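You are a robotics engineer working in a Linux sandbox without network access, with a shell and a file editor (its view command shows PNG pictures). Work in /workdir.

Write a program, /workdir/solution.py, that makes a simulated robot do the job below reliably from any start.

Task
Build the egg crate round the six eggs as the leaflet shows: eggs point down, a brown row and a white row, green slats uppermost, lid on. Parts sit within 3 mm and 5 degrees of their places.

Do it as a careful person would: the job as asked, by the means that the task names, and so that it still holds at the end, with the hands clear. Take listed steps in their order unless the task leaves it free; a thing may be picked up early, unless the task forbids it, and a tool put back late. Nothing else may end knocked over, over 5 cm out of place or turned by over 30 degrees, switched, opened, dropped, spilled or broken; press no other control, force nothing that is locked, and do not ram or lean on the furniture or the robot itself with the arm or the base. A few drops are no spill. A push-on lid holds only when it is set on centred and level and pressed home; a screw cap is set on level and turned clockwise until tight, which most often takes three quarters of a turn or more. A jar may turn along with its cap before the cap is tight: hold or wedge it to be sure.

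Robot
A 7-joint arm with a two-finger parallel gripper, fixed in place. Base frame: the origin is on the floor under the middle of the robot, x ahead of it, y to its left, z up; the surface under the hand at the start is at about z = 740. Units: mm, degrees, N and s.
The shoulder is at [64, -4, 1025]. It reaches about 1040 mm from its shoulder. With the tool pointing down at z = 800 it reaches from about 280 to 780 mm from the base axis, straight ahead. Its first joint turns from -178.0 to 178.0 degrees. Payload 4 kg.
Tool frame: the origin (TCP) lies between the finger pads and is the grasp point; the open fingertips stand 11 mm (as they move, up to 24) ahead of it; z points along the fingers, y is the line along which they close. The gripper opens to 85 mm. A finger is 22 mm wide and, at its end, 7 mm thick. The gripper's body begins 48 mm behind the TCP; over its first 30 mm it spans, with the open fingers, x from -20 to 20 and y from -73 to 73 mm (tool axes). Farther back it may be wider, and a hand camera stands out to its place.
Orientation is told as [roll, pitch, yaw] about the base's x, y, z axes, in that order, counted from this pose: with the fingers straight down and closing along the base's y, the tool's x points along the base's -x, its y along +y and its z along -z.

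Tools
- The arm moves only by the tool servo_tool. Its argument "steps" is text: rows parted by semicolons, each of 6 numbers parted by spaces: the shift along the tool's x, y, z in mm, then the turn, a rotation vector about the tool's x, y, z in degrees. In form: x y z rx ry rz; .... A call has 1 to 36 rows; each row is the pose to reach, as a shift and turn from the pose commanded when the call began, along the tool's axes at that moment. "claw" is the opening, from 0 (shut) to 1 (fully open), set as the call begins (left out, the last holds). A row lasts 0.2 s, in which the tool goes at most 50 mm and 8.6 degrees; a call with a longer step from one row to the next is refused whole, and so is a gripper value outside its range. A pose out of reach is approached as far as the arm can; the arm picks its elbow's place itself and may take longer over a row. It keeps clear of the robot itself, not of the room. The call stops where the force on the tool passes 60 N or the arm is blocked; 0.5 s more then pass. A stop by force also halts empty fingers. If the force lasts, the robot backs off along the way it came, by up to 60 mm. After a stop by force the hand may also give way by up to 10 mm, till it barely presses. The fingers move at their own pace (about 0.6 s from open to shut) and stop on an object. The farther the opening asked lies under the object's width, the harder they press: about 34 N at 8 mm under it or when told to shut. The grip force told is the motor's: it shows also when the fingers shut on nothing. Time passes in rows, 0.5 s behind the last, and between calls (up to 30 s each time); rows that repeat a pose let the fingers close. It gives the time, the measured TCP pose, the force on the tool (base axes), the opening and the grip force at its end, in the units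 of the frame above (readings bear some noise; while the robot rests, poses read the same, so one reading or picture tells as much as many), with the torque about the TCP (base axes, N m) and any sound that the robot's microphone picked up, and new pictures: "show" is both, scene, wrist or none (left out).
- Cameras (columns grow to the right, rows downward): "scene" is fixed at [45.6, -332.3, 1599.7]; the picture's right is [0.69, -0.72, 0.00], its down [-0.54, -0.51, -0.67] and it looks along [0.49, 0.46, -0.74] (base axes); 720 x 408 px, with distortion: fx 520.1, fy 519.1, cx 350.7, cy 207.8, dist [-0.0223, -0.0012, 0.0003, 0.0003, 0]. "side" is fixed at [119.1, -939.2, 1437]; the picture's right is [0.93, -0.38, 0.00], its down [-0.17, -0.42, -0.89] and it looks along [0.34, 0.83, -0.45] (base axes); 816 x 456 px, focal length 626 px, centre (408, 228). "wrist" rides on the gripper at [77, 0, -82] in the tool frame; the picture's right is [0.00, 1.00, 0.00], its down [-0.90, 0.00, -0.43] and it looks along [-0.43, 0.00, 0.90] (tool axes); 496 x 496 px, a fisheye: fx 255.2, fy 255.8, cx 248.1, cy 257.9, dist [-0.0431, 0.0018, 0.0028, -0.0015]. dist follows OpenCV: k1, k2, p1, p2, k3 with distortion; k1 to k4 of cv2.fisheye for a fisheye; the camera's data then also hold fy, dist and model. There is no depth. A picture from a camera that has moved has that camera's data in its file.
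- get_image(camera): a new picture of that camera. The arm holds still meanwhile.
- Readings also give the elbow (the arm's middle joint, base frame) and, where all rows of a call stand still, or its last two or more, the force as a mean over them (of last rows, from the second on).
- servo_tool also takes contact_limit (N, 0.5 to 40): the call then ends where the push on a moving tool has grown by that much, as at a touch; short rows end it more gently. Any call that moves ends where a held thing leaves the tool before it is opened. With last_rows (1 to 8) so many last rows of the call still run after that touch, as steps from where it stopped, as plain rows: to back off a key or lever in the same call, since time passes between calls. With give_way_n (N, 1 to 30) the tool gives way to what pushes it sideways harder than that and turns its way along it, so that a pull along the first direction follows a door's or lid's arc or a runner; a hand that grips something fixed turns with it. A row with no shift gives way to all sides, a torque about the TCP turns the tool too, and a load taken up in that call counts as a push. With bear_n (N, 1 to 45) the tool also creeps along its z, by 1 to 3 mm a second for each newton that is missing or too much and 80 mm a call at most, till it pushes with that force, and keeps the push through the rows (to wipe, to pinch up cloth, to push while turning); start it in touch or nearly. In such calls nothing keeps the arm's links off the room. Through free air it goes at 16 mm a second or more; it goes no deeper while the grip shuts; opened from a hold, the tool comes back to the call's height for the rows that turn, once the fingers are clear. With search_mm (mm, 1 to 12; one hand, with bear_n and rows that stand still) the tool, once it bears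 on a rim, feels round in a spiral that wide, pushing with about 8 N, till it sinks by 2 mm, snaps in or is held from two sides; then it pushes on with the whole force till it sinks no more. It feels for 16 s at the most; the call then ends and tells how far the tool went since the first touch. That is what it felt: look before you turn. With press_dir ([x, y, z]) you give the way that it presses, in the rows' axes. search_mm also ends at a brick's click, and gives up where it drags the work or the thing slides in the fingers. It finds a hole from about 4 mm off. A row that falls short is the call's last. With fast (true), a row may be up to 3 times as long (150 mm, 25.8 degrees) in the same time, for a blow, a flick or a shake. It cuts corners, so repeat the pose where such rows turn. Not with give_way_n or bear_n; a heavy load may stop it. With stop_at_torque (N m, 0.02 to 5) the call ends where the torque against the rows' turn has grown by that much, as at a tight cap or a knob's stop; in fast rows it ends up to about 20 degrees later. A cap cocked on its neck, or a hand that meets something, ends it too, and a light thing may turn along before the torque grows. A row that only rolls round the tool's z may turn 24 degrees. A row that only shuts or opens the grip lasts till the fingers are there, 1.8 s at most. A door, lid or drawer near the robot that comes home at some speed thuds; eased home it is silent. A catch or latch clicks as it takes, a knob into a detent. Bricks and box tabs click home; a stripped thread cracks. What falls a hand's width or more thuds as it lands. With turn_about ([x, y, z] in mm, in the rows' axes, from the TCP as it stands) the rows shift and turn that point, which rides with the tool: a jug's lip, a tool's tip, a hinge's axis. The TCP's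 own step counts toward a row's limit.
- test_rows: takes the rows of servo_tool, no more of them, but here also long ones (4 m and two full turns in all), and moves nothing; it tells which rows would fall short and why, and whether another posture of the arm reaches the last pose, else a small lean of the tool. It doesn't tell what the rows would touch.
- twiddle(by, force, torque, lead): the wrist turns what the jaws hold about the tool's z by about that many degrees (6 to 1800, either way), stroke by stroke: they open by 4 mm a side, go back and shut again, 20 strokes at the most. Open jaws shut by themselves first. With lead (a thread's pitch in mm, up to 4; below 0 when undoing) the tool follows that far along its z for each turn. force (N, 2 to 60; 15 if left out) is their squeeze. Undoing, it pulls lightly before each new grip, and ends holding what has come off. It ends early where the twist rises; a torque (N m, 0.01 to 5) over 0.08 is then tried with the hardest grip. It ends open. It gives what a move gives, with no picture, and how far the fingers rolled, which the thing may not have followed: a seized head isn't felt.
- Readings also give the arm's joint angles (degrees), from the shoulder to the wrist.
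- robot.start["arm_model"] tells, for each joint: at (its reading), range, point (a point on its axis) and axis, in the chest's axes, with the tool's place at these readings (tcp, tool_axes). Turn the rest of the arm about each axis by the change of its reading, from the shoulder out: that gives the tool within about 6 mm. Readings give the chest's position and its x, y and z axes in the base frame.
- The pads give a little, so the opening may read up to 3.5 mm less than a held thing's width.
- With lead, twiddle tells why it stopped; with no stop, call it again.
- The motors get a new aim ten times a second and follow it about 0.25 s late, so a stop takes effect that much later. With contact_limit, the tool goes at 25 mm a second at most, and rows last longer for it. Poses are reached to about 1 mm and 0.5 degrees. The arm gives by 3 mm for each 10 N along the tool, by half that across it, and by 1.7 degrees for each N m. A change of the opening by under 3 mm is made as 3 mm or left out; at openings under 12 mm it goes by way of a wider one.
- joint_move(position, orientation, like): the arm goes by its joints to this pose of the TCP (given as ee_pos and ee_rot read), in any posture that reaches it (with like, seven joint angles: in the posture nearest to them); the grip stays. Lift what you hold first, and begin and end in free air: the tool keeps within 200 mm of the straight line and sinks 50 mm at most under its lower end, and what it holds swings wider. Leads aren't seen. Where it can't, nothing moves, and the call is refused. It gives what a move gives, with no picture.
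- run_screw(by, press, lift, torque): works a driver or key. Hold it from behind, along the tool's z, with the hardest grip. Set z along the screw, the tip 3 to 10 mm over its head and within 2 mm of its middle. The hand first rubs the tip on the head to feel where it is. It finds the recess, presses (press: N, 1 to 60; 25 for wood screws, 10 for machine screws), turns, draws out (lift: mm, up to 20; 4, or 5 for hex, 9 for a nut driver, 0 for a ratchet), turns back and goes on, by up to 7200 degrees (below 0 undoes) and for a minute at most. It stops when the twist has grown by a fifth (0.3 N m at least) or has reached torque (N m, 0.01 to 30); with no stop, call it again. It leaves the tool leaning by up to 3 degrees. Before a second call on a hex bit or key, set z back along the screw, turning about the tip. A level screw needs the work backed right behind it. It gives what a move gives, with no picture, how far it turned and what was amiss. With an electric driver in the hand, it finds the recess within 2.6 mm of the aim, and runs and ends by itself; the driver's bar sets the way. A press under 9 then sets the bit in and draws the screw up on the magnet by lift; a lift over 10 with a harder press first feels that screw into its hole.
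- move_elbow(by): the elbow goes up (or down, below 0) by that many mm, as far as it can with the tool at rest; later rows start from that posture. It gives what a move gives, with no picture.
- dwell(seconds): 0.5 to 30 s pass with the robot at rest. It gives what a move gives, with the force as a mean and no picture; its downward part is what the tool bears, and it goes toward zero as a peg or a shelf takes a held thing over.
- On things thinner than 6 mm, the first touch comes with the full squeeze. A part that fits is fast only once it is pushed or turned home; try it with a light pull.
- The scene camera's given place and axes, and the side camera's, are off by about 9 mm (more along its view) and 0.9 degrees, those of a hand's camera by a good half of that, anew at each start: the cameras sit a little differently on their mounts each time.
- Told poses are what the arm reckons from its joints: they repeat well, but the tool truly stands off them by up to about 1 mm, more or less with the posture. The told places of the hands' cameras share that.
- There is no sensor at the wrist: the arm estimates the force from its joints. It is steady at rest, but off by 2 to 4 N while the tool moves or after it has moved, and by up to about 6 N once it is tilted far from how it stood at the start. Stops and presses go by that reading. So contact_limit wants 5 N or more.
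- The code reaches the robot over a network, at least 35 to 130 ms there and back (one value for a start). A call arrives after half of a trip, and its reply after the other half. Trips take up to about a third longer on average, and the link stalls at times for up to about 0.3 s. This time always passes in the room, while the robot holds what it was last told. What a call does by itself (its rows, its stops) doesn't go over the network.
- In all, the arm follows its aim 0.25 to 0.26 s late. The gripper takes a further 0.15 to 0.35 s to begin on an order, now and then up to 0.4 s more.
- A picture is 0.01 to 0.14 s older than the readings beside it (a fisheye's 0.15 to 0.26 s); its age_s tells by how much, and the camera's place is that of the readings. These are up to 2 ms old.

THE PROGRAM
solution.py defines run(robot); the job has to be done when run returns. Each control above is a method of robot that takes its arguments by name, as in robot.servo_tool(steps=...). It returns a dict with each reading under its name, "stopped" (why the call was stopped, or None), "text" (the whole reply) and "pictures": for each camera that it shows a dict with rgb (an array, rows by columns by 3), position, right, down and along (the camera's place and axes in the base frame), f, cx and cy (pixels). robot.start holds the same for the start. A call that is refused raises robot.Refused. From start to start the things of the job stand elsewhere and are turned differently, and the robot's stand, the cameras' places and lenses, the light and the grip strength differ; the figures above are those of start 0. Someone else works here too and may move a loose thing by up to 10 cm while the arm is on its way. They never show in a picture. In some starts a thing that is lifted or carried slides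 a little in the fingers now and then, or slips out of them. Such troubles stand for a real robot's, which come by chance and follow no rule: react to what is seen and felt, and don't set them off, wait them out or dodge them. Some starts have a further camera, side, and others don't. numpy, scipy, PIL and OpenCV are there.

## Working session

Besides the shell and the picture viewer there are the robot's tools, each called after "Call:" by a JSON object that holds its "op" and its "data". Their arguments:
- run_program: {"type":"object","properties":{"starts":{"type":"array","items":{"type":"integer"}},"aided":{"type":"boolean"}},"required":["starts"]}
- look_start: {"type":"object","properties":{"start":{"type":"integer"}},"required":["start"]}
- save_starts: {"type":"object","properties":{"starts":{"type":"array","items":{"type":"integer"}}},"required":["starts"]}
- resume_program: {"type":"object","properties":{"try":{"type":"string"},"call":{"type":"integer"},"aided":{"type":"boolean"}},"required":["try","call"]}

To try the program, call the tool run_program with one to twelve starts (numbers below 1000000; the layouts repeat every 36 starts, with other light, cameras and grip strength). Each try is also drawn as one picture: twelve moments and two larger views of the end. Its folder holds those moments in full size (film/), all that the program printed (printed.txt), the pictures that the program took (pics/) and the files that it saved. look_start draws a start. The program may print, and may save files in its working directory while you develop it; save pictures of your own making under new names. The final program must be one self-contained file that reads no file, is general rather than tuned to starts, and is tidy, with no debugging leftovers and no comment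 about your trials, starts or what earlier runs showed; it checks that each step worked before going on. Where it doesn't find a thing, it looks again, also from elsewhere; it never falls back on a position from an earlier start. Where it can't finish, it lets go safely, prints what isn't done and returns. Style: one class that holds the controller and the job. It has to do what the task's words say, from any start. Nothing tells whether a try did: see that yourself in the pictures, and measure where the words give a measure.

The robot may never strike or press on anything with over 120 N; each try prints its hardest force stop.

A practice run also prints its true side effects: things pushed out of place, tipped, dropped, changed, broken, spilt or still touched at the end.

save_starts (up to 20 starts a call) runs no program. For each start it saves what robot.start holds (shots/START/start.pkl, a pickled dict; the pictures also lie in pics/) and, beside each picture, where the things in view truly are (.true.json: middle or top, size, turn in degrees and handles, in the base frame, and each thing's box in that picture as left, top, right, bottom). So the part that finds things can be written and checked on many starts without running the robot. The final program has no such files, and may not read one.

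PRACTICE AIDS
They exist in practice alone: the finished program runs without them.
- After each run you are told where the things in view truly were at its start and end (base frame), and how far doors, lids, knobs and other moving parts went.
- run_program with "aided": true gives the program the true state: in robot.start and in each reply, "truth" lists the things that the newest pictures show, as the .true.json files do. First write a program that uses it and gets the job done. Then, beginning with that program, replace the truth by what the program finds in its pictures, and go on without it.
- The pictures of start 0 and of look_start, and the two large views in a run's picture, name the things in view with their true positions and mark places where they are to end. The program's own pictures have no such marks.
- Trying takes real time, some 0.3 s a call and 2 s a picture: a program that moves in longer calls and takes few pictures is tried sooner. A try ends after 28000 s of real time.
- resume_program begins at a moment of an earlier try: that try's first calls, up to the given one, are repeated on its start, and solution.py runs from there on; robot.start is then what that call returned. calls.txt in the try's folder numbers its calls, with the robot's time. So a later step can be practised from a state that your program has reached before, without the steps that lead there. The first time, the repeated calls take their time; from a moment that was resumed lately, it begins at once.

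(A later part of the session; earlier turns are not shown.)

```bash
cd /workdir; sed -n 1,400p src/c_job.py
```

```text
# ---------------------------------------------------------------- the job

# How far each of x, y, z, roll, pitch and yaw may be expected to be off in a fit.
STANDING, IN_SLOT, SET_IN = (4, 4, 0.5, 0.1, 0.1, 2), (0.5, 0.7, 0.1, 0.1, 0.1, 0.4), (1, 1, 3, 0.3, 1.5, 0.5)
IN_HAND, CARRIED, SLID = (1, 0.5, 0.3, 0.2, 0.2, 0.3), (0.5, 0.05, 0.3, 0.02, 0.2, 0.02), (3, 0.5, 3, 0.3, 2, 0.5)
LEANING, ON_TABLE = (0.01, 0.01, 0.5, 10, 10, 0.01), (1, 1, 0.1, 0.1, 0.1, 0.5)
UNCALIBRATED, FALLEN, FALLEN_EGG = (8, 8, 15, 1.5, 1.5, 3), (6, 6, 6, 12, 6, 4), (6, 6, 6, 20, 20, 0.01)
FLAT, AS_FOUND, FIXED = (3, 0.01, 3, 0.01, 3, 0.01), (0.7, 0.7, 0.7, 0.03, 0.03, 0.03), (0.01,) * 6
# How far off, in pixels, edges are looked for in each round of a fit.
WIDE, NARROW = (6, 4, 3, 2, 1.5, 1, 1), (3, 2, 1.5, 1, 1)


class EggCrate:
    """The controller and the job. A step that has not worked raises RuntimeError."""

    def __init__(self, robot):
        self.robot = robot
        self.reply = robot.start
        self.aim = self.tool()
        self.told_mount = inv(self.aim) @ self.told_camera(robot.start['pictures']['wrist'])
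        self.mount = self.told_mount
        self.table = TABLE
        self.views = []
        self.things = []
        self.failed = []  # tool poses of grips on fallen things that have not worked
        self.held, self.held_width = None, 0
        self.leaflet = self.add('leaflet', LEAFLET)
        self.frame = self.add('frame', FRAME, signed=True, yaw=-90, swing=90)
        self.lid = self.add('lid', LID, yaw=-135, swing=90, width=16, place=shift(z=LID_SEAT))
        self.tray = self.add('egg tray', TRAY, signed=True, yaw=0, swing=90)
        self.eggs = [self.add('egg', EGG, self.tray, shift(x, y, EGG_FOOT), width=2 * EGG_RADIUS, pivot=EGG_PIVOT)
                     for x, y in NESTS]
        self.long_rack, long_slats = self.add_rack('long', 165, [shift(y=60), shift(y=-60)])
        self.short_rack, short_slats = self.add_rack('short', 109, [shift(x) @ ACROSS for x in (-88, 88)])
        self.slats = long_slats[:2] + short_slats[:2] + long_slats[2:] + short_slats[2:]
        self.dividers = [self.add('long divider', LONG_DIVIDER, self.long_rack, rack_slot(4), width=4, top=28, pivot=14,
                                  rim=FLOOR, place=shift(z=GROOVE), along=0, steepest=25, gap=0, notched=True)]
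        self.dividers += [self.add('cross divider', CROSS_DIVIDER, self.short_rack, rack_slot(slot), width=4, top=28,
                                   pivot=14, rim=GROOVE + 14, place=shift(x, 0, GROOVE) @ ACROSS, along=22, steepest=15,
                                   gap=0, notched=True) for slot, x in ((4, -28), (5, 28))]

    # ------------------------------------------------------------ what is where

    def add(self, name, model, parent=None, pose=None, signed=False, pivot=0, notched=False, **facts):
        """A thing; its pose counts from the hand if it is held, else from its parent or from the world."""
        self.things.append(Record(name=name, model=model, parent=parent, pose=pose, home=(parent, pose), signed=signed,
                                  pivot=pivot, notched=notched, fallen=False, done=False, **facts))
        return self.things[-1]

    def add_rack(self, size, length, sides):
        """A rack and its four slats. Plain ones are let go with a gap under them, so that the fingers miss the eggs."""
        long = size == 'long'
        rack = self.add(f'{size} rack', rack_model(length, 5 if long else 6), signed=True, yaw=-90, swing=60)
        layers = ('plain', LIGHT, FLOOR, 23 if long else 9), ('green', GREEN, FLOOR + SLAT_HEIGHT, 0)
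        return rack, [self.add(f'{size} {colour} slat', slat_model(length, tone), rack, rack_slot(slot), width=6, top=26,
                               pivot=SLAT_HEIGHT / 2, rim=POST_TOP, place=shift(z=height) @ side, along=0,
                               steepest=40 if long else 15, gap=gap)
                      for slot, ((colour, tone, height, gap), side) in enumerate(product(layers, sides))]

    def where(self, thing, tool=None):
        """A thing's pose in the world, or None if it has not been found."""
        if thing is self.held:
            return (self.tool() if tool is None else tool) @ thing.pose
        if thing.parent is None or thing.parent.pose is None:
            return None if thing.parent else thing.pose
        return thing.parent.pose @ thing.pose

    def put(self, thing, pose, tool=None):
        """Notes where a thing is in the world."""
        thing.pose = thing.pose @ inv(self.where(thing, tool)) @ pose

    def members(self, thing):
        """The thing and, for a rack or the tray, all that still stands in it."""
        return [thing] + [t for t in self.things if t.parent is thing and thing is not self.frame]

    def shape(self, thing, eye=None):
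        """The model of a thing and its members; given an eye, with the eggs' outlines as seen from there."""
        members = [(t.model, np.eye(4) if t is thing else t.pose) for t in self.members(thing)]
        return joined([(egg_outline(carry(inv(pose), eye)) if model is EGG and eye is not None else model, pose)
                       for model, pose in members])

    def others(self, thing, tool=None):
        """All else that has been found, as (model, pose)."""
        own = [id(t) for t in self.members(thing)]
        others = [(t.model, self.where(t, tool)) for t in self.things if id(t) not in own]
        return [solid for solid in others if solid[1] is not None]

    def level(self, pose, height=0.0):
        """The pose, set level at this height over the table."""
        return shift(pose[0, 3], pose[1, 3], self.table + height) @ turn(z=heading(pose))

    # ------------------------------------------------------------ moving

    def tool(self):
        """The measured pose of the tool."""
        pose = shift(*self.reply['ee_pos'])
        pose[:3, :3] = Rotation.from_euler('xyz', self.reply['ee_rot'], degrees=True).as_matrix()
        return pose @ DOWN

    def send(self, poses, **options):
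        """Runs through the poses, one row each. Returns whether it stopped at a touch."""
        while poses:
            rows = []
            for pose in poses[:36]:
                rows.append(np.round(step_between(self.aim, pose), 1))
                if norm(rows[-1][3:]) > 150:
                    break
            poses = poses[len(rows):]
            steps = '; '.join(' '.join(f'{value:.1f}' for value in row) for row in rows)
            try:
                self.reply = self.robot.servo_tool(steps=steps, **options)
            except self.robot.Refused as refusal:
                raise RuntimeError(f'a move was refused: {refusal}') from refusal
            short = 'out of reach' in self.reply['text']
            self.aim = self.tool() if self.reply['stopped'] or short else self.aim @ step_pose(rows[-1])
            dbg_call(self)
            if self.held and self.reply['grip_width'] < self.held_width - 2.5:
                self.held.pose, self.held.fallen, self.held = self.where(self.held), True, None
                raise RuntimeError('it has slipped out of the fingers')
            if self.reply['stopped']:
                if 'as much as was asked' in self.reply['stopped']:
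                    return True
                raise RuntimeError(f'the arm {self.reply["stopped"]}')
            if short:
                dbg('LATE short', self.reply['text'][:700].replace('\n', ' | '))
                raise RuntimeError('the arm fell short')
        return False

    def move(self, *goals, pace=45.0, **options):
        """Goes through the goals in free air, along straight lines, easing in and out."""
        if stretch(goals[-1]) > REACH + 4:
            raise RuntimeError('the place is out of reach')
        poses = [self.aim]
        for goal in goals:
            start = poses[-1]
            swing = wrist_roll(goal) + bearing(goal) - wrist_roll(start) - bearing(start)
            facing = shift(*-start[:3, 3]) @ start
            tilt = step_between(turn(z=swing) @ facing, goal)[3:]
            way = goal[:3, 3] - start[:3, 3]
            count = int(np.ceil(np.pi / 2 * max(norm(way) / pace, np.hypot(swing, norm(tilt)) / 7.5, 0.1)))
            poses += [shift(*start[:3, 3] + s * way) @ turn(z=s * swing) @ facing @ turn(*s * tilt)
                      for s in (1 - np.cos(np.pi * np.arange(1, count + 1) / count)) / 2]
        poses = [within_reach(pose) if stretch(pose) < FOLDED else pose for pose in poses]
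        self.send(poses[1:] + poses[-1:], **options)
        if norm(step_between(self.aim, self.tool())) > 2.5:
            dbg('LATE', step_between(self.aim, self.tool()), self.reply['text'][:600].replace('\n', ' | '))
            self.send([self.aim] * 8)
        miss = step_between(self.aim, self.tool())
        dbg('move', self.aim[:3, 3], round(tool_yaw(self.aim)), 'err', miss, 'st %.0f' % stretch(self.aim), 't', self.reply['time_s'])
        if norm(miss) > 4:
            raise RuntimeError('the arm is held back')
        self.aim = self.aim @ step_pose(0.15 * miss)

    def travel(self, goal, **options):
        """Goes up, across above everything, and down to the goal."""
        if norm(step_between(self.aim, goal)) < 20:
            return self.move(goal, **options)
        height = self.table + TRAVEL_HEIGHT
        lifted = [within_reach(shift(z=height - pose[2, 3]) @ pose) for pose in (self.aim, goal) if pose[2, 3] < height - 3]
        self.move(*lifted, goal, **options)

    def aloft(self, pose):
        """The tool upright and high over a pose."""
        return within_reach(shift(*pose[:2, 3], self.table + HIGH) @ turn(z=tool_yaw(pose)) @ DOWN)

    def rise(self):
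        if self.aim[2, 3] < self.table + HIGH - 45:
            self.withdraw()
        self.move(self.aloft(self.aim))

    def swoop(self, goal, **options):
        """Like travel, for a hand that leans far or holds a part on end."""
        self.rise()
        self.move(self.aloft(goal), within_reach(shift(z=40) @ goal), goal, **options)

    def unwind(self):
        """Takes the arm into its working posture, with the elbow up and the hand high over the table."""
        with suppress(RuntimeError):
            self.rise()
        for x in (520, 450, 380):
            try:
                self.reply = self.robot.joint_move(position=[x, 80, self.table + 290], orientation=[0, 10, 180],
                                                   like=[10, 20, 0, 85, 0, 65, -10])
            except self.robot.Refused as refusal:
                dbg('TROUBLE unwind', refusal)
                continue
            self.aim = self.tool()
            dbg('unwound', self.reply['joint angles'])
            return

    def withdraw(self, height=45):
        self.move(within_reach(shift(z=height) @ self.tool()), pace=15)

    def creep(self, goal, row=2.5, **options):
        """Goes straight to the goal in short rows. Returns whether it stopped at a touch."""
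        step = step_between(self.aim, goal)
        count = int(np.ceil(max(norm(step[:3]) / row, norm(step[3:]) / 3, 1)))
        return self.send([self.aim @ step_pose(step * i / count) for i in range(1, count + 1)] + [goal], **options)

    def grip(self, opening):
        """Sets the fingers; returns their width."""
        self.send([self.aim], claw=opening / FULL_OPENING)
        return self.reply['grip_width']

    def seize(self, thing, pick, width, slack=1.5):
        """Comes down to the pick pose and shuts the fingers on a thing of this width, gently on an egg."""
        self.creep(pick, contact_limit=10)
        found = self.grip(width - 5 if thing.model is EGG else 0)
        dbg('gripped', thing.name, found, self.reply['grasp_force'], step_between(pick, self.tool()))
        if not width - 3.5 < found < width + slack or self.reply['grasp_force'] < 2:
            self.grip(width + 12)
            thing.fallen = True
            raise RuntimeError('the fingers missed it')
        # The fingers have drawn the thing into their middle plane.
        miss = step_between(pick, self.tool()) * [1, 0, 1, 0, 1, 0]
        thing.pose, thing.parent, thing.fallen = inv(pick @ step_pose(miss)) @ self.where(thing), None, False
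        self.held, self.held_width = thing, found

    def release(self, opening):
        self.held.pose, self.held = self.where(self.held), None
        self.grip(opening)

    # ------------------------------------------------------------ seeing

    @staticmethod
    def told_camera(picture):
        pose = shift(*picture['position'])
        axes = np.array([picture['right'], picture['down'], picture['along']], float).T
        pose[:3, :3] = Rotation.from_matrix(axes).as_matrix()
        return pose

    def look(self):
        """A picture from the hand camera, with the tool's pose."""
        reply = self.robot.get_image(camera='wrist')
        picture = reply['pictures']['wrist']
        tool = self.told_camera(picture) @ inv(self.told_mount)
        tool[:3, 3] = self.reply['ee_pos']
        view = Record(image=cv2.GaussianBlur(picture['rgb'].astype(np.float32), (0, 0), 0.6), tool=tool,
                      mask=np.ones(picture['rgb'].shape[:2], np.uint8),
                      hand=hand_model(round(self.reply['grip_width'])), dist=np.array(picture['dist']),
                      focal=np.array([picture['f'], picture['fy']]), centre=np.array([picture['cx'], picture['cy']]))
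        dbg_view(self, view, reply)
        return view

    def viewpoint(self, target, distance, yaw, lean):
        """The tool pose from which the camera looks at a point from this far."""
        tool = turn(z=yaw) @ DOWN @ turn(y=lean)
        return shift(*(target - carry(tool @ self.mount, [0, 0, distance]))) @ tool

    def look_at(self, point, distance, nearer=0.0, aside=0.0):
        """Takes a picture of a point from above, leaning toward the robot as far as reach demands."""
        yaw = bearing(shift(*point))
        target = point + carry(turn(z=yaw), [-0.25 * distance - nearer, aside, 0])
        poses = [self.viewpoint(target, distance, yaw - 180, lean) for lean in range(20, 60, 5)]
        self.travel(within_reach(next((pose for pose in poses if stretch(pose) < REACH - 20), poses[-1])))
        return self.look()

    def watch(self, thing, distance):
        return self.look_at(carry(self.where(thing), self.shape(thing).points).mean(0), distance)

    def measure(self, thing, views, looseness, guess=None, spreads=NARROW, tone=ANY):
        """Fits a thing to views; returns its pose and how well it fits. Nothing is noted."""
        start = self.where(thing, views[0].tool) if guess is None else guess
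        pivot = shift(*inv(thing.pose)[:3, 3]) if thing is self.held else shift(z=thing.pivot)
        shots = []
        for view in views:
            camera = inv(view.tool @ self.mount)
            model = self.shape(thing, inv(camera @ start)[:3, 3])
            solids = [(view.hand, view.tool)] + self.others(thing, view.tool)
            model = model if thing.signed or tone is None else toned(model, tone)
            shots.append((view, model, camera, [(m, camera @ p) for m, p in solids]))

        def moved(numbers):
            return start @ pivot @ step_pose(numbers) @ inv(pivot)

        result = fit(lambda x: [(view, model, camera @ moved(x), solids) for view, model, camera, solids in shots],
                     looseness, spreads)
        dbg_fit(self, thing, shots, moved(result.numbers), result)
        return Record(pose=moved(result.numbers), change=result.numbers, share=result.share, count=result.count)

    def sweep(self, thing, views, guess, span, swing, cell):
        """Searches round a guess for a thing, leaving out where the frame, the racks and the tray stand."""
        taken = [(bulk(self.shape(t)), t.pose) for t in self.things
                 if t.signed and t is not thing and t.pose is not None]
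        shots = [(v, v.tool @ self.mount, [(v.hand, v.tool)] + taken) for v in views]
        return search(shots, [self.shape(thing)], guess, span, swing, cell)[0].pose

    def refit(self, thing, view, looseness=STANDING, spreads=NARROW):
        """Finds a thing that stands by itself in a view. Returns how far off it was, or None."""
        found = self.measure(thing, [view], looseness, spreads=spreads)
        if found.share < 0.55:
            guess = self.sweep(thing, [view], self.level(thing.pose), 130, 35, 2.0)
            found = max(found, self.measure(thing, [view], looseness, guess, WIDE), key=lambda f: f.share * (f.count > 40))
        if found.share < 0.4 or found.count < 40:
            return None
        off = norm(carry(found.pose, thing.model.points) - carry(thing.pose, thing.model.points)).max()
        thing.pose = found.pose if thing.fallen else self.level(found.pose, found.pose[2, 3] - self.table)
        if off > 8: dbg('MOVED', thing.name, off, thing.pose[:3, 3], self.reply['time_s'])
        return off

    def overview(self, x):
        ys = sorted((560, 230, -100), key=lambda y: abs(y - self.aim[1, 3] - 300 * np.sign(self.aim[1, 3] - 230)))
        views = []
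        for y in ys:
            self.travel(within_reach(shift(x, y, self.table + 257) @ turn(z=-180) @ DOWN @ turn(y=20)))
            views.append(self.look())
        return views

    def find(self, thing, looseness=STANDING):
        """Searches the whole table for a thing and makes sure of it from close by."""
        for x in (None, 560, 400):
            if x:
                self.views = self.overview(x)
            thing.pose = self.sweep(thing, self.views, shift(620, 280, self.table) @ turn(z=thing.yaw), 560, thing.swing, 4.0)
            view = self.watch(thing, 270)
            guesses = [shift(z=z) @ thing.pose for z in {-looseness[2], 0, looseness[2]}]
            found = max((self.measure(thing, [view], looseness, guess, WIDE) for guess in guesses), key=lambda f: f.share)
            thing.pose = found.pose
            if self.refit(thing, view, looseness, WIDE) is not None:
                return
        thing.pose = None
        raise RuntimeError(f'the {thing.name} is not to be seen')

    def locate(self, thing):
        """Looks at a thing where it was, and searches for it if it is not there."""
        if thing.pose is None or self.refit(thing, self.watch(thing, 300)) is None:
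            self.find(thing)

    def hover(self, thing, pose, **options):
        """Goes to pose(), which depends on where a thing is, and follows the thing if it has been moved.

        Returns the picture from there.
        """
        for _ in range(5):
            self.travel(pose(), **options)
            view = self.look()
            off = self.refit(thing, view)
            if off is not None and off < 5:
                return view
            if off is None or off > 15:
                self.locate(thing)
        raise RuntimeError(f'the {thing.name} cannot be made out')

    def calibrate(self):
        """Finds where the camera really sits on the hand, from the frame as seen from several sides."""
        frame = self.frame
        corners = np.array([(x, y, z) for x, y in PEGS for z in (FLOOR, 50)])
        self.mount = self.mount @ shift(z=frame.pose[2, 3] - self.table)
        frame.pose = self.level(frame.pose)
        sights = []
        for yaw, lean in (-180, 25), (-180, 0), (-100, 30), (-90, 0), (-15, 0), (-15, -20):
            self.travel(within_reach(self.viewpoint(carry(frame.pose, [0, 0, FLOOR]), 230, yaw, lean)))
            view = self.look()
            found = self.measure(frame, [view], UNCALIBRATED, self.sweep(frame, [view], frame.pose, 130, 35, 2.0), WIDE)
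            if found.share > 0.55:
                frame.pose = self.level(found.pose)
                sights.append((view.tool, inv(view.tool @ self.mount) @ found.pose))

        def misses(x):
            stand = frame.pose @ shift(*x[6:9]) @ turn(z=x[9])
            return np.ravel([carry(tool @ self.mount @ step_pose(x[:6]) @ seen, corners) - carry(stand, corners)
                             for tool, seen in sights])

        result = least_squares(misses, np.zeros(10)) if len(sights) >= 5 else None
        if result: dbg('calib', result.x, 'rms', np.sqrt((result.fun.reshape(len(sights), -1) ** 2).mean(1)))
        if result is None or result.fun.std() > 0.45:
            raise RuntimeError('the pictures of the frame do not agree')
        self.mount = self.mount @ step_pose(result.x[:6])
        frame.pose = frame.pose @ shift(*result.x[6:9]) @ turn(z=result.x[9])
        self.table = frame.pose[2, 3]

    def survey(self):
        self.grip(0)
        self.unwind()
        self.views = self.overview(476)
        self.find(self.frame, UNCALIBRATED)
        self.calibrate()
        for thing in (self.tray, self.short_rack, self.long_rack, self.lid):
            self.find(thing)
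        self.leaflet.pose = self.sweep(self.leaflet, self.views, shift(810, 260, self.table) @ ACROSS, 200, 12, 2.0)
        self.sort_eggs()

    def sort_eggs(self):
        """Gives the three brownest eggs the near row and the others the far one."""
        for distance in (300, 350, 400, 270):
            view = self.watch(self.tray, distance)
            if self.refit(self.tray, view) is None:
                self.find(self.tray)
                continue
            camera = view.tool @ self.mount
            spots = np.array([carry(self.where(egg), [(x, y, EGG_WAIST + 10) for x in (-6, 0, 6) for y in (-6, 0, 6)])
                              for egg in self.eggs])
            if hidden(spots.reshape(-1, 3), camera[:3, 3], [(view.hand, view.tool)]).any():
                continue
            colours = np.median(sample(view.image, project(view, carry(inv(camera), spots))), 1)
            blue = colours[:, 2] / colours[:, 0]
            order = np.argsort(blue)
            dbg('eggs', blue)
            if np.diff(blue[order]).argmax() == 2:
                self.eggs = [self.eggs[i] for i in order]
```

```bash
cd /workdir; sed -n 400,780p src/c_job.py
```

```text
                self.eggs = [self.eggs[i] for i in order]
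                for egg, cell, colour, name in zip(self.eggs, CELLS, colours[order], ['brown'] * 3 + ['white'] * 3):
                    egg.name, egg.colour, egg.place = f'{name} egg', colour, shift(*cell, EGG_FOOT)
                return
        raise RuntimeError('brown and white eggs cannot be told apart')

    # ------------------------------------------------------------ bringing things within reach

    def slide(self, thing, grip, opening, way):
        """Pinches a thing that is too far to work at, and slides it over the table."""
        dbg('SLIDE', thing.name, way)
        self.hover(thing, lambda: shift(z=45) @ thing.pose @ grip, claw=opening / FULL_OPENING)
        self.creep(thing.pose @ grip, contact_limit=10)
        try:
            self.grip(0)
            self.move(shift(*way) @ self.aim, pace=10)
        finally:
            self.grip(opening)
        thing.pose = shift(*way) @ thing.pose
        self.withdraw()

    def draw_frame_near(self):
        """Slides the frame toward the robot by a post, if the arm would not reach over its far side."""
        far = self.frame.pose @ shift(0, 60, 100) @ grip_pose(0, 15, 15, 6)
        if stretch(far) > REACH - 5:
            way = turn(z=bearing(far))[:2, 0] * (REACH - 15 - stretch(far))
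            self.slide(self.frame, shift(88, -60) @ grip_pose(0, POST_TOP - 14, 0, 20), 34, way)

    def draw_rack_near(self, rack):
        """Slides a rack a little toward the robot by the nearest part in it."""
        first = min(self.members(rack)[1:], key=lambda part: part.pose[1, 3])
        grip = self.choose_grip(first)
        if grip is None:
            raise RuntimeError(f'the {rack.name} is out of reach')
        self.slide(rack, inv(rack.pose) @ self.pick_pose(first, *grip), 18, -38 * rack.pose[:2, 1])

    def draw_lid_near(self):
        """Slides the lid under a fingertip to the table's near side and along it, until its handle is within reach."""
        lid = self.lid
        x, y = lid.pose[:2, 3]
        path = [(u - x, 10) for u in np.arange(x - 20, 365, -10)]
        turning = path[-1] if path else (0, 0)
        path += [(turning[0], v) for v in range(0, -200, -10)]
        goal = next((way for way in path if self.choose_lid_grip(shift(*way) @ lid.pose, 15)), path[-1])
        yaw = bearing(lid.pose) + 180 - heading(lid.pose)
        inside = 1 / np.abs(turn(z=yaw)[:2, 0] / [87, 59]).max()
        touches = [turn(z=yaw) @ grip_pose(inside, LID_THICKNESS + 11 * np.sin(np.radians(lean)), lean, 0)
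                   for lean in range(15, 65, 5)]
        touch = next((t for t in touches if stretch(shift(z=45) @ lid.pose @ t) < REACH - 10), touches[-1])
        dbg('SLIDE lid', goal, lid.pose[:3, 3], heading(lid.pose), np.degrees(np.arccos(-touch[2, 2])))
        self.hover(lid, lambda: shift(z=45) @ lid.pose @ touch, claw=0)
        pressed = shift(z=-5) @ lid.pose @ touch
        self.creep(pressed)
        dbg('  pressed', step_between(pressed, self.tool()), self.reply['ft_force'])
        if goal[1] < 10:
            self.creep(shift(*turning) @ pressed, row=10)
        self.creep(shift(*goal) @ pressed, row=10)
        dbg('  dragged', step_between(self.aim, self.tool()), self.reply['ft_force'])
        lid.pose = shift(*goal) @ lid.pose
        self.withdraw()
        self.locate(lid)

    # ------------------------------------------------------------ setting things in

    def tool_at(self, place, height):
        """The tool pose that holds the held thing this high over its place in the frame."""
        return self.frame.pose @ shift(z=height) @ place @ inv(self.held.pose)

    def height_over(self, place):
        return (self.where(self.held) - self.frame.pose @ place)[2, 3]

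    def wiggle(self, centre, radius):
        """Slides the held thing round a spiral and back to its middle, so that it finds its way in."""
        angles = np.radians(36 * np.arange(1, 26))
        radii = radius * np.minimum(0.4 + angles / (3 * np.pi), 1)
        self.send([shift(r * np.cos(a), r * np.sin(a)) @ centre for r, a in zip(radii, angles)] + [centre] * 2)

    def work_in(self, place, rim):
        """Lowers the held thing past a rim in short steps, wiggling it wherever it bears on something."""
        height, end, radii = rim + 1.5, rim - 7, [1.0, 1.6, 2.4, 3.2]
        self.move(self.tool_at(place, height))
        while True:
            goal = max(height - 4, end)
            self.creep(self.tool_at(place, goal))
            height = self.height_over(place)
            dbg('work', round(goal, 1), 'at', step_between(self.frame.pose @ shift(z=goal) @ place, self.where(self.held)), 'F', self.reply['ft_force'], self.reply['torque'])
            if height - goal > 1.2:
                if not radii:
                    raise RuntimeError('it does not go in')
                self.wiggle(self.tool_at(place, height - 2), radii.pop(0))
                height = self.height_over(place)
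                dbg('wiggled', height)
            elif goal == end:
                return

    def thread_in(self, place, rim):
        """Dips one end of the held slat into its slot, draws it home lengthwise, and brings the other end down.

        The end that passes the rim feels for its slot from side to side.
        """
        length = 2 * self.held.model.high[:, 0].max()

        def pose(along, side, first, second):
            pitch = turn(y=np.degrees((first - second) / length))
            return self.tool_at(place @ shift(along, side, (first + second) / 2) @ pitch, rim)

        feel = [(1.5 * np.sin(np.radians(45 * i)), height) for i, height in enumerate(np.linspace(3, -4.5, 33))]
        self.move(pose(1.2, 0, 3, 6))
        self.send([pose(1.2, side, height, 6) for side, height in feel]
                  + [pose(-0.2, side, -4.5, height) for side, height in feel])

    def lower(self, place, height, slack=4):
        """Lowers the held thing to this height over its place, or till it stands."""
        for _ in range(3):
            self.creep(self.tool_at(place, height), contact_limit=12)
            dbg('down', step_between(self.frame.pose @ place, self.where(self.held)), self.reply['ft_force'])
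            if self.height_over(place) < max(height, 0) + slack:
                return
            dbg('CAUGHT', self.held.name, self.height_over(place))
            self.wiggle(self.tool_at(place, self.height_over(place) - 1), 0.8)
        raise RuntimeError('it does not go down')

    def check_grip(self, view, looseness=IN_HAND):
        """Measures how the held thing sits in the fingers. Only of the lid is enough seen to follow a slide."""
        looseness, spreads = (SLID, WIDE) if self.held is self.lid else (looseness, NARROW)
        found = self.measure(self.held, [view], looseness, spreads=spreads)
        if found.share < 0.25:
            raise RuntimeError('it does not sit in the fingers as it should')
        self.put(self.held, found.pose, view.tool)

    def sight(self, place, height):
        """Holds the thing over its place and measures both in one picture."""
        view = self.hover(self.frame, lambda: self.tool_at(place, height))
        self.check_grip(view, IN_HAND if self.held.model is EGG else CARRIED)

    def peer(self, point):
        """Rises clear of the frame and takes a picture of it with the camera straight over one of its points."""
        high = shift(z=self.table + 125 - self.aim[2, 3]) @ self.aim
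        way = carry(self.frame.pose, point) - (high @ self.mount)[:3, 3]
        self.move(within_reach(high), within_reach(shift(*way[:2]) @ high), pace=25)
        view = self.look()
        if self.refit(self.frame, view) is None:
            raise RuntimeError('the frame is not where it stood')
        return view

    def leave(self, opening):
        """Lets go of the thing at its place. It counts as fallen until it has been seen there."""
        thing = self.held
        self.release(opening)
        thing.parent, thing.pose, thing.fallen = self.frame, thing.place, True

    def tick_off(self, thing):
        thing.parent, thing.pose, thing.fallen, thing.done = self.frame, thing.place, False, True

    def put_back(self):
        """Sets the held thing on a free spot of the table, or in its nest; upright, if the grip allows it."""
        thing = self.held
        upright, _, lying = self.rests(thing)
        goals = [min(goals, key=lambda goal: strain(goal @ inv(thing.pose))) for goals in (upright, upright + lying)]
        stands = strain(goals[0] @ inv(thing.pose)) < 1
        self.put_down(goals[0] if stands else goals[1], self.held_width + 10)
        if stands:
            thing.parent, thing.pose = thing.home if thing.model is EGG else (None, self.level(thing.pose))
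            thing.fallen = False

    # ------------------------------------------------------------ dividers and slats

    def pick_pose(self, part, lean, roll, along):
        """The tool pose for gripping a part that stands, tipped sideways by roll."""
        tipped = self.where(part) @ shift(z=4) @ turn(x=roll) @ shift(z=-4)
        return tipped @ grip_pose(along, part.top - 11, lean, part.width)

    def choose_grip(self, part):
        """The mildest lean, roll and place along the part with which the arm reaches it."""
        rolls = (0, 4, 8) if part.parent else (0,)
        grips = [(lean, roll, part.along) for roll in rolls for lean in range(15, part.steepest + 1, 5)]
        grips += [(lean, roll, part.model.high[:, 0].max() - 35) for roll in rolls for lean in range(15, 46, 5)]
        return next((grip for grip in grips if stretch(shift(z=45) @ self.pick_pose(part, *grip)) < REACH - 1), None)

    def take(self, part):
        """Takes a part that stands in its rack or on the table. Returns whether the grip is fit for setting it in."""
        rack = part.parent
        if not rack and heading(part.pose) > 0:
            part.pose = part.pose @ turn(z=180)
        if rack and self.choose_grip(part) is None:
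            self.draw_rack_near(rack)
        if self.choose_grip(part) is None:
            raise RuntimeError('it is out of reach')
        lean, roll, along = grip = self.choose_grip(part)
        dbg('GRIP', part.name, grip)

        def above():
            return shift(z=40) @ self.pick_pose(part, *grip)

        if rack:
            found = self.measure(part, [self.hover(rack, above, claw=18 / FULL_OPENING)], IN_SLOT)
        else:
            self.travel(above(), claw=18 / FULL_OPENING)
            found = self.measure(part, [self.look()], ON_TABLE, tone=None)
        if found.share > 0.4:
            self.put(part, found.pose)
        elif rack:
            part.fallen = True
            raise RuntimeError('it is not where it stood')
        pick = self.pick_pose(part, *grip)
        self.put(part, pick @ inv(grip_pose(along, part.top - 11, lean, part.width)))
        up = self.where(part)[:3, 2]
        self.move(shift(*15 * up) @ pick)
        self.seize(part, pick, part.width)
        self.move(shift(*14 * up) @ pick, shift(*14 * up) @ shift(z=31) @ pick, pace=15)
        self.check_grip(self.look())
        return along == part.along

    def check_part(self, part):
        """Makes sure, in a picture from the side, that a part sits at its place."""
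        part.fallen = True
        inward = 1 if inv(part.place)[1, 3] > 0 else -1
        view = self.peer(carry(part.place, [-20, 70 * inward, 0]))
        found = self.measure(part, [view], SET_IN, self.frame.pose @ part.place, WIDE)
        dbg('LEFT', part.name, found.change, found.share, found.count); dbg_truth(self, view)
        if found.share < 0.35 or norm(found.change[:2]) > 2.8 or found.change[2] > 4:
            raise RuntimeError('it does not sit at its place')
        self.tick_off(part)

    def set_part(self, part):
        if part.parent is self.frame:
            return self.check_part(part)
        if not self.take(part):
            self.put_back()
            self.take(part)
        place = part.place
        rim = part.rim - place[2, 3]
        self.sight(place, 100 - place[2, 3])
        self.sight(place, rim + 8)
        if part.rim == POST_TOP:
            self.thread_in(place, rim)
        else:
            self.work_in(place, rim)
        self.lower(place, part.gap or -2, 2.5 if part.gap else 4)
        self.leave(12)
        self.check_part(part)

    # ------------------------------------------------------------ eggs

    def egg_grip(self, egg):
        """The grip, and the egg's pose at its place, for fingers that close along a diagonal of the cell.

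        The hand leans no more than reach demands, and never toward a post.
        """
        x, y = egg.place[:2, 3]
        places = [shift(x, y, EGG_FOOT) @ turn(z=facing) for facing in (-135, -45, 45, 135)]
        places = [p for p in places if x == 0 or (p[0, 0] * x < 0 and p[1, 0] * y < 0)]
        for lean in range(0, 31, 6):
            slant = np.sin(np.radians(lean))
            grip = shift(z=EGG_WAIST) @ DOWN @ turn(y=lean) @ shift(z=6 - 11 * slant - tip_length(egg.width))
            place = min(places, key=lambda p: stretch(self.frame.pose @ p @ grip))
            if max(stretch(shift(z=65) @ self.facing_robot(egg) @ grip),
                   stretch(shift(z=95) @ self.frame.pose @ place @ grip)) < REACH - 3:
                dbg('GRIP', egg.name, lean, heading(place))
                return grip, place
        raise RuntimeError('it is out of reach')

    def facing_robot(self, egg):
        pose = shift(*self.where(egg)[:3, 3])
        return pose @ turn(z=bearing(pose) + 180)

    def seize_egg(self, egg, pick):
        """Grips an egg gently by its waist and lifts it."""
        self.move(shift(z=20) @ pick)
        self.seize(egg, pick, egg.width)
        self.move(shift(z=65) @ pick, pace=15)
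        self.check_grip(self.look())

    def take_egg(self, egg):
        egg.grip, egg.place = self.egg_grip(egg)
        view = self.hover(self.tray, lambda: shift(z=45) @ self.facing_robot(egg) @ egg.grip, claw=58 / FULL_OPENING)
        found = self.measure(egg, [view], (2, 2, 0.2, 0.01, 0.01, 0.01))
        if found.share < 0.35:
            egg.fallen = True
            raise RuntimeError('it is not in its nest')
        self.put(egg, found.pose)
        self.put(egg, self.facing_robot(egg))
        self.seize_egg(egg, self.where(egg) @ egg.grip)

    def seat_egg(self, egg):
        """Presses the held egg lightly into its hole and lets go."""
        self.sight(egg.place, 35)
        self.move(self.tool_at(egg.place, 12))
        self.lower(egg.place, -2.5, slack=8)
        self.leave(egg.width + 7)

    def set_egg(self, egg):
        """Brings an egg to its cell, if it is not there, and seats it anew while it leans."""
        if egg.parent is not self.frame:
            self.take_egg(egg)
            self.sight(egg.place, 95)
            self.seat_egg(egg)
        for most in (1.9, 2.2, 2.5, 3, 90):
            egg.fallen, egg.done = True, False
            view = self.peer(egg.place[:3, 3])
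            found = self.measure(egg, [view], LEANING, self.frame.pose @ egg.place)
            dbg('LEFT', egg.name, found.change, '|%.1f|' % norm(found.change[3:]), found.share, found.count); dbg_truth(self, view)
            if found.share < 0.4:
                raise RuntimeError('it does not sit at its place')
            if norm(found.change[3:]) < most:
                return self.tick_off(egg)
            dbg('REDO', egg.name, norm(found.change[3:]))
            self.put(egg, found.pose)
            self.travel(shift(z=70) @ found.pose @ egg.grip, claw=54 / FULL_OPENING)
            self.seize_egg(egg, found.pose @ egg.grip)
            self.seat_egg(egg)

    # ------------------------------------------------------------ the lid

    def lid_grip(self, lean, skew, along):
        return shift(along) @ turn(z=skew) @ grip_pose(0, 10 + 11 * np.sin(np.radians(lean)), lean, self.lid.width)

    def choose_lid_grip(self, pose, margin=5):
        """The mildest lean, skew and place along the handle with which the arm reaches a lid at this pose."""
        grips = sorted(product(range(15, 36, 5), range(-25, 26, 5), (0, 10)), key=lambda grip: np.abs(grip).sum())
        return next((grip for grip in grips if stretch(shift(z=50) @ pose @ self.lid_grip(*grip)) < REACH - margin), None)

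    def take_lid(self):
        """Lifts the lid by its handle; fingers that come askew turn it as they shut."""
        lid = self.lid
        lid.pose = min(lid.pose, lid.pose @ turn(z=180), key=lambda pose: stretch(pose @ self.lid_grip(30, 0, 0)))
        if self.choose_lid_grip(lid.pose) is None:
            self.draw_lid_near()
        if self.choose_lid_grip(lid.pose) is None:
            raise RuntimeError('it is still out of reach')
        lean, skew, along = self.choose_lid_grip(lid.pose)
        dbg('GRIP lid', lean, skew, along)
        grip = self.lid_grip(lean, skew, along)
        self.hover(lid, lambda: shift(z=50) @ lid.pose @ grip, claw=50 / FULL_OPENING)
        pick = lid.pose @ grip
        self.move(shift(z=28) @ pick)
        lid.pose = pick @ inv(self.lid_grip(lean, 0, along))
        self.seize(lid, pick, lid.width)
        self.move(shift(z=50) @ pick, pace=15)
        self.check_grip(self.look())

    def set_lid(self, lid):
        if lid.parent is self.frame:
            return self.press_lid()
        self.take_lid()
        self.sight(lid.place @ shift(x=130), 45)
        self.move(self.tool_at(lid.place, 32))
        self.check_grip(self.look())
        self.work_in(lid.place, PEG_TOP - LID_SEAT)
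        self.lower(lid.place, -2, slack=8)
        self.leave(lid.width + 14)
        self.withdraw(30)
        self.press_lid()

    def press_lid(self):
        """Presses on the handle with the shut fingers; their height tells whether the lid is home."""
        lid = self.lid
        top = self.frame.pose @ lid.place @ grip_pose(0, HANDLE_TOP, 0, 0)
        lid.fallen = True
        self.travel(shift(z=30) @ top, claw=0)
        self.move(shift(z=15) @ top)
        self.creep(shift(z=-12) @ top)
        proud = (self.tool() - top)[2, 3]
        dbg('pressed', step_between(top, self.tool()), self.reply['ft_force'])
        self.withdraw(60)
        view = self.watch(self.frame, 330)
        found = self.measure(lid, [view], SET_IN, self.frame.pose @ lid.place, WIDE)
        dbg('LEFT', lid.name, found.change, found.share, found.count); dbg_truth(self, view)
        if abs(proud) > 3 or found.share < 0.5:
            raise RuntimeError('it does not sit at its place')
        self.tick_off(lid)
```

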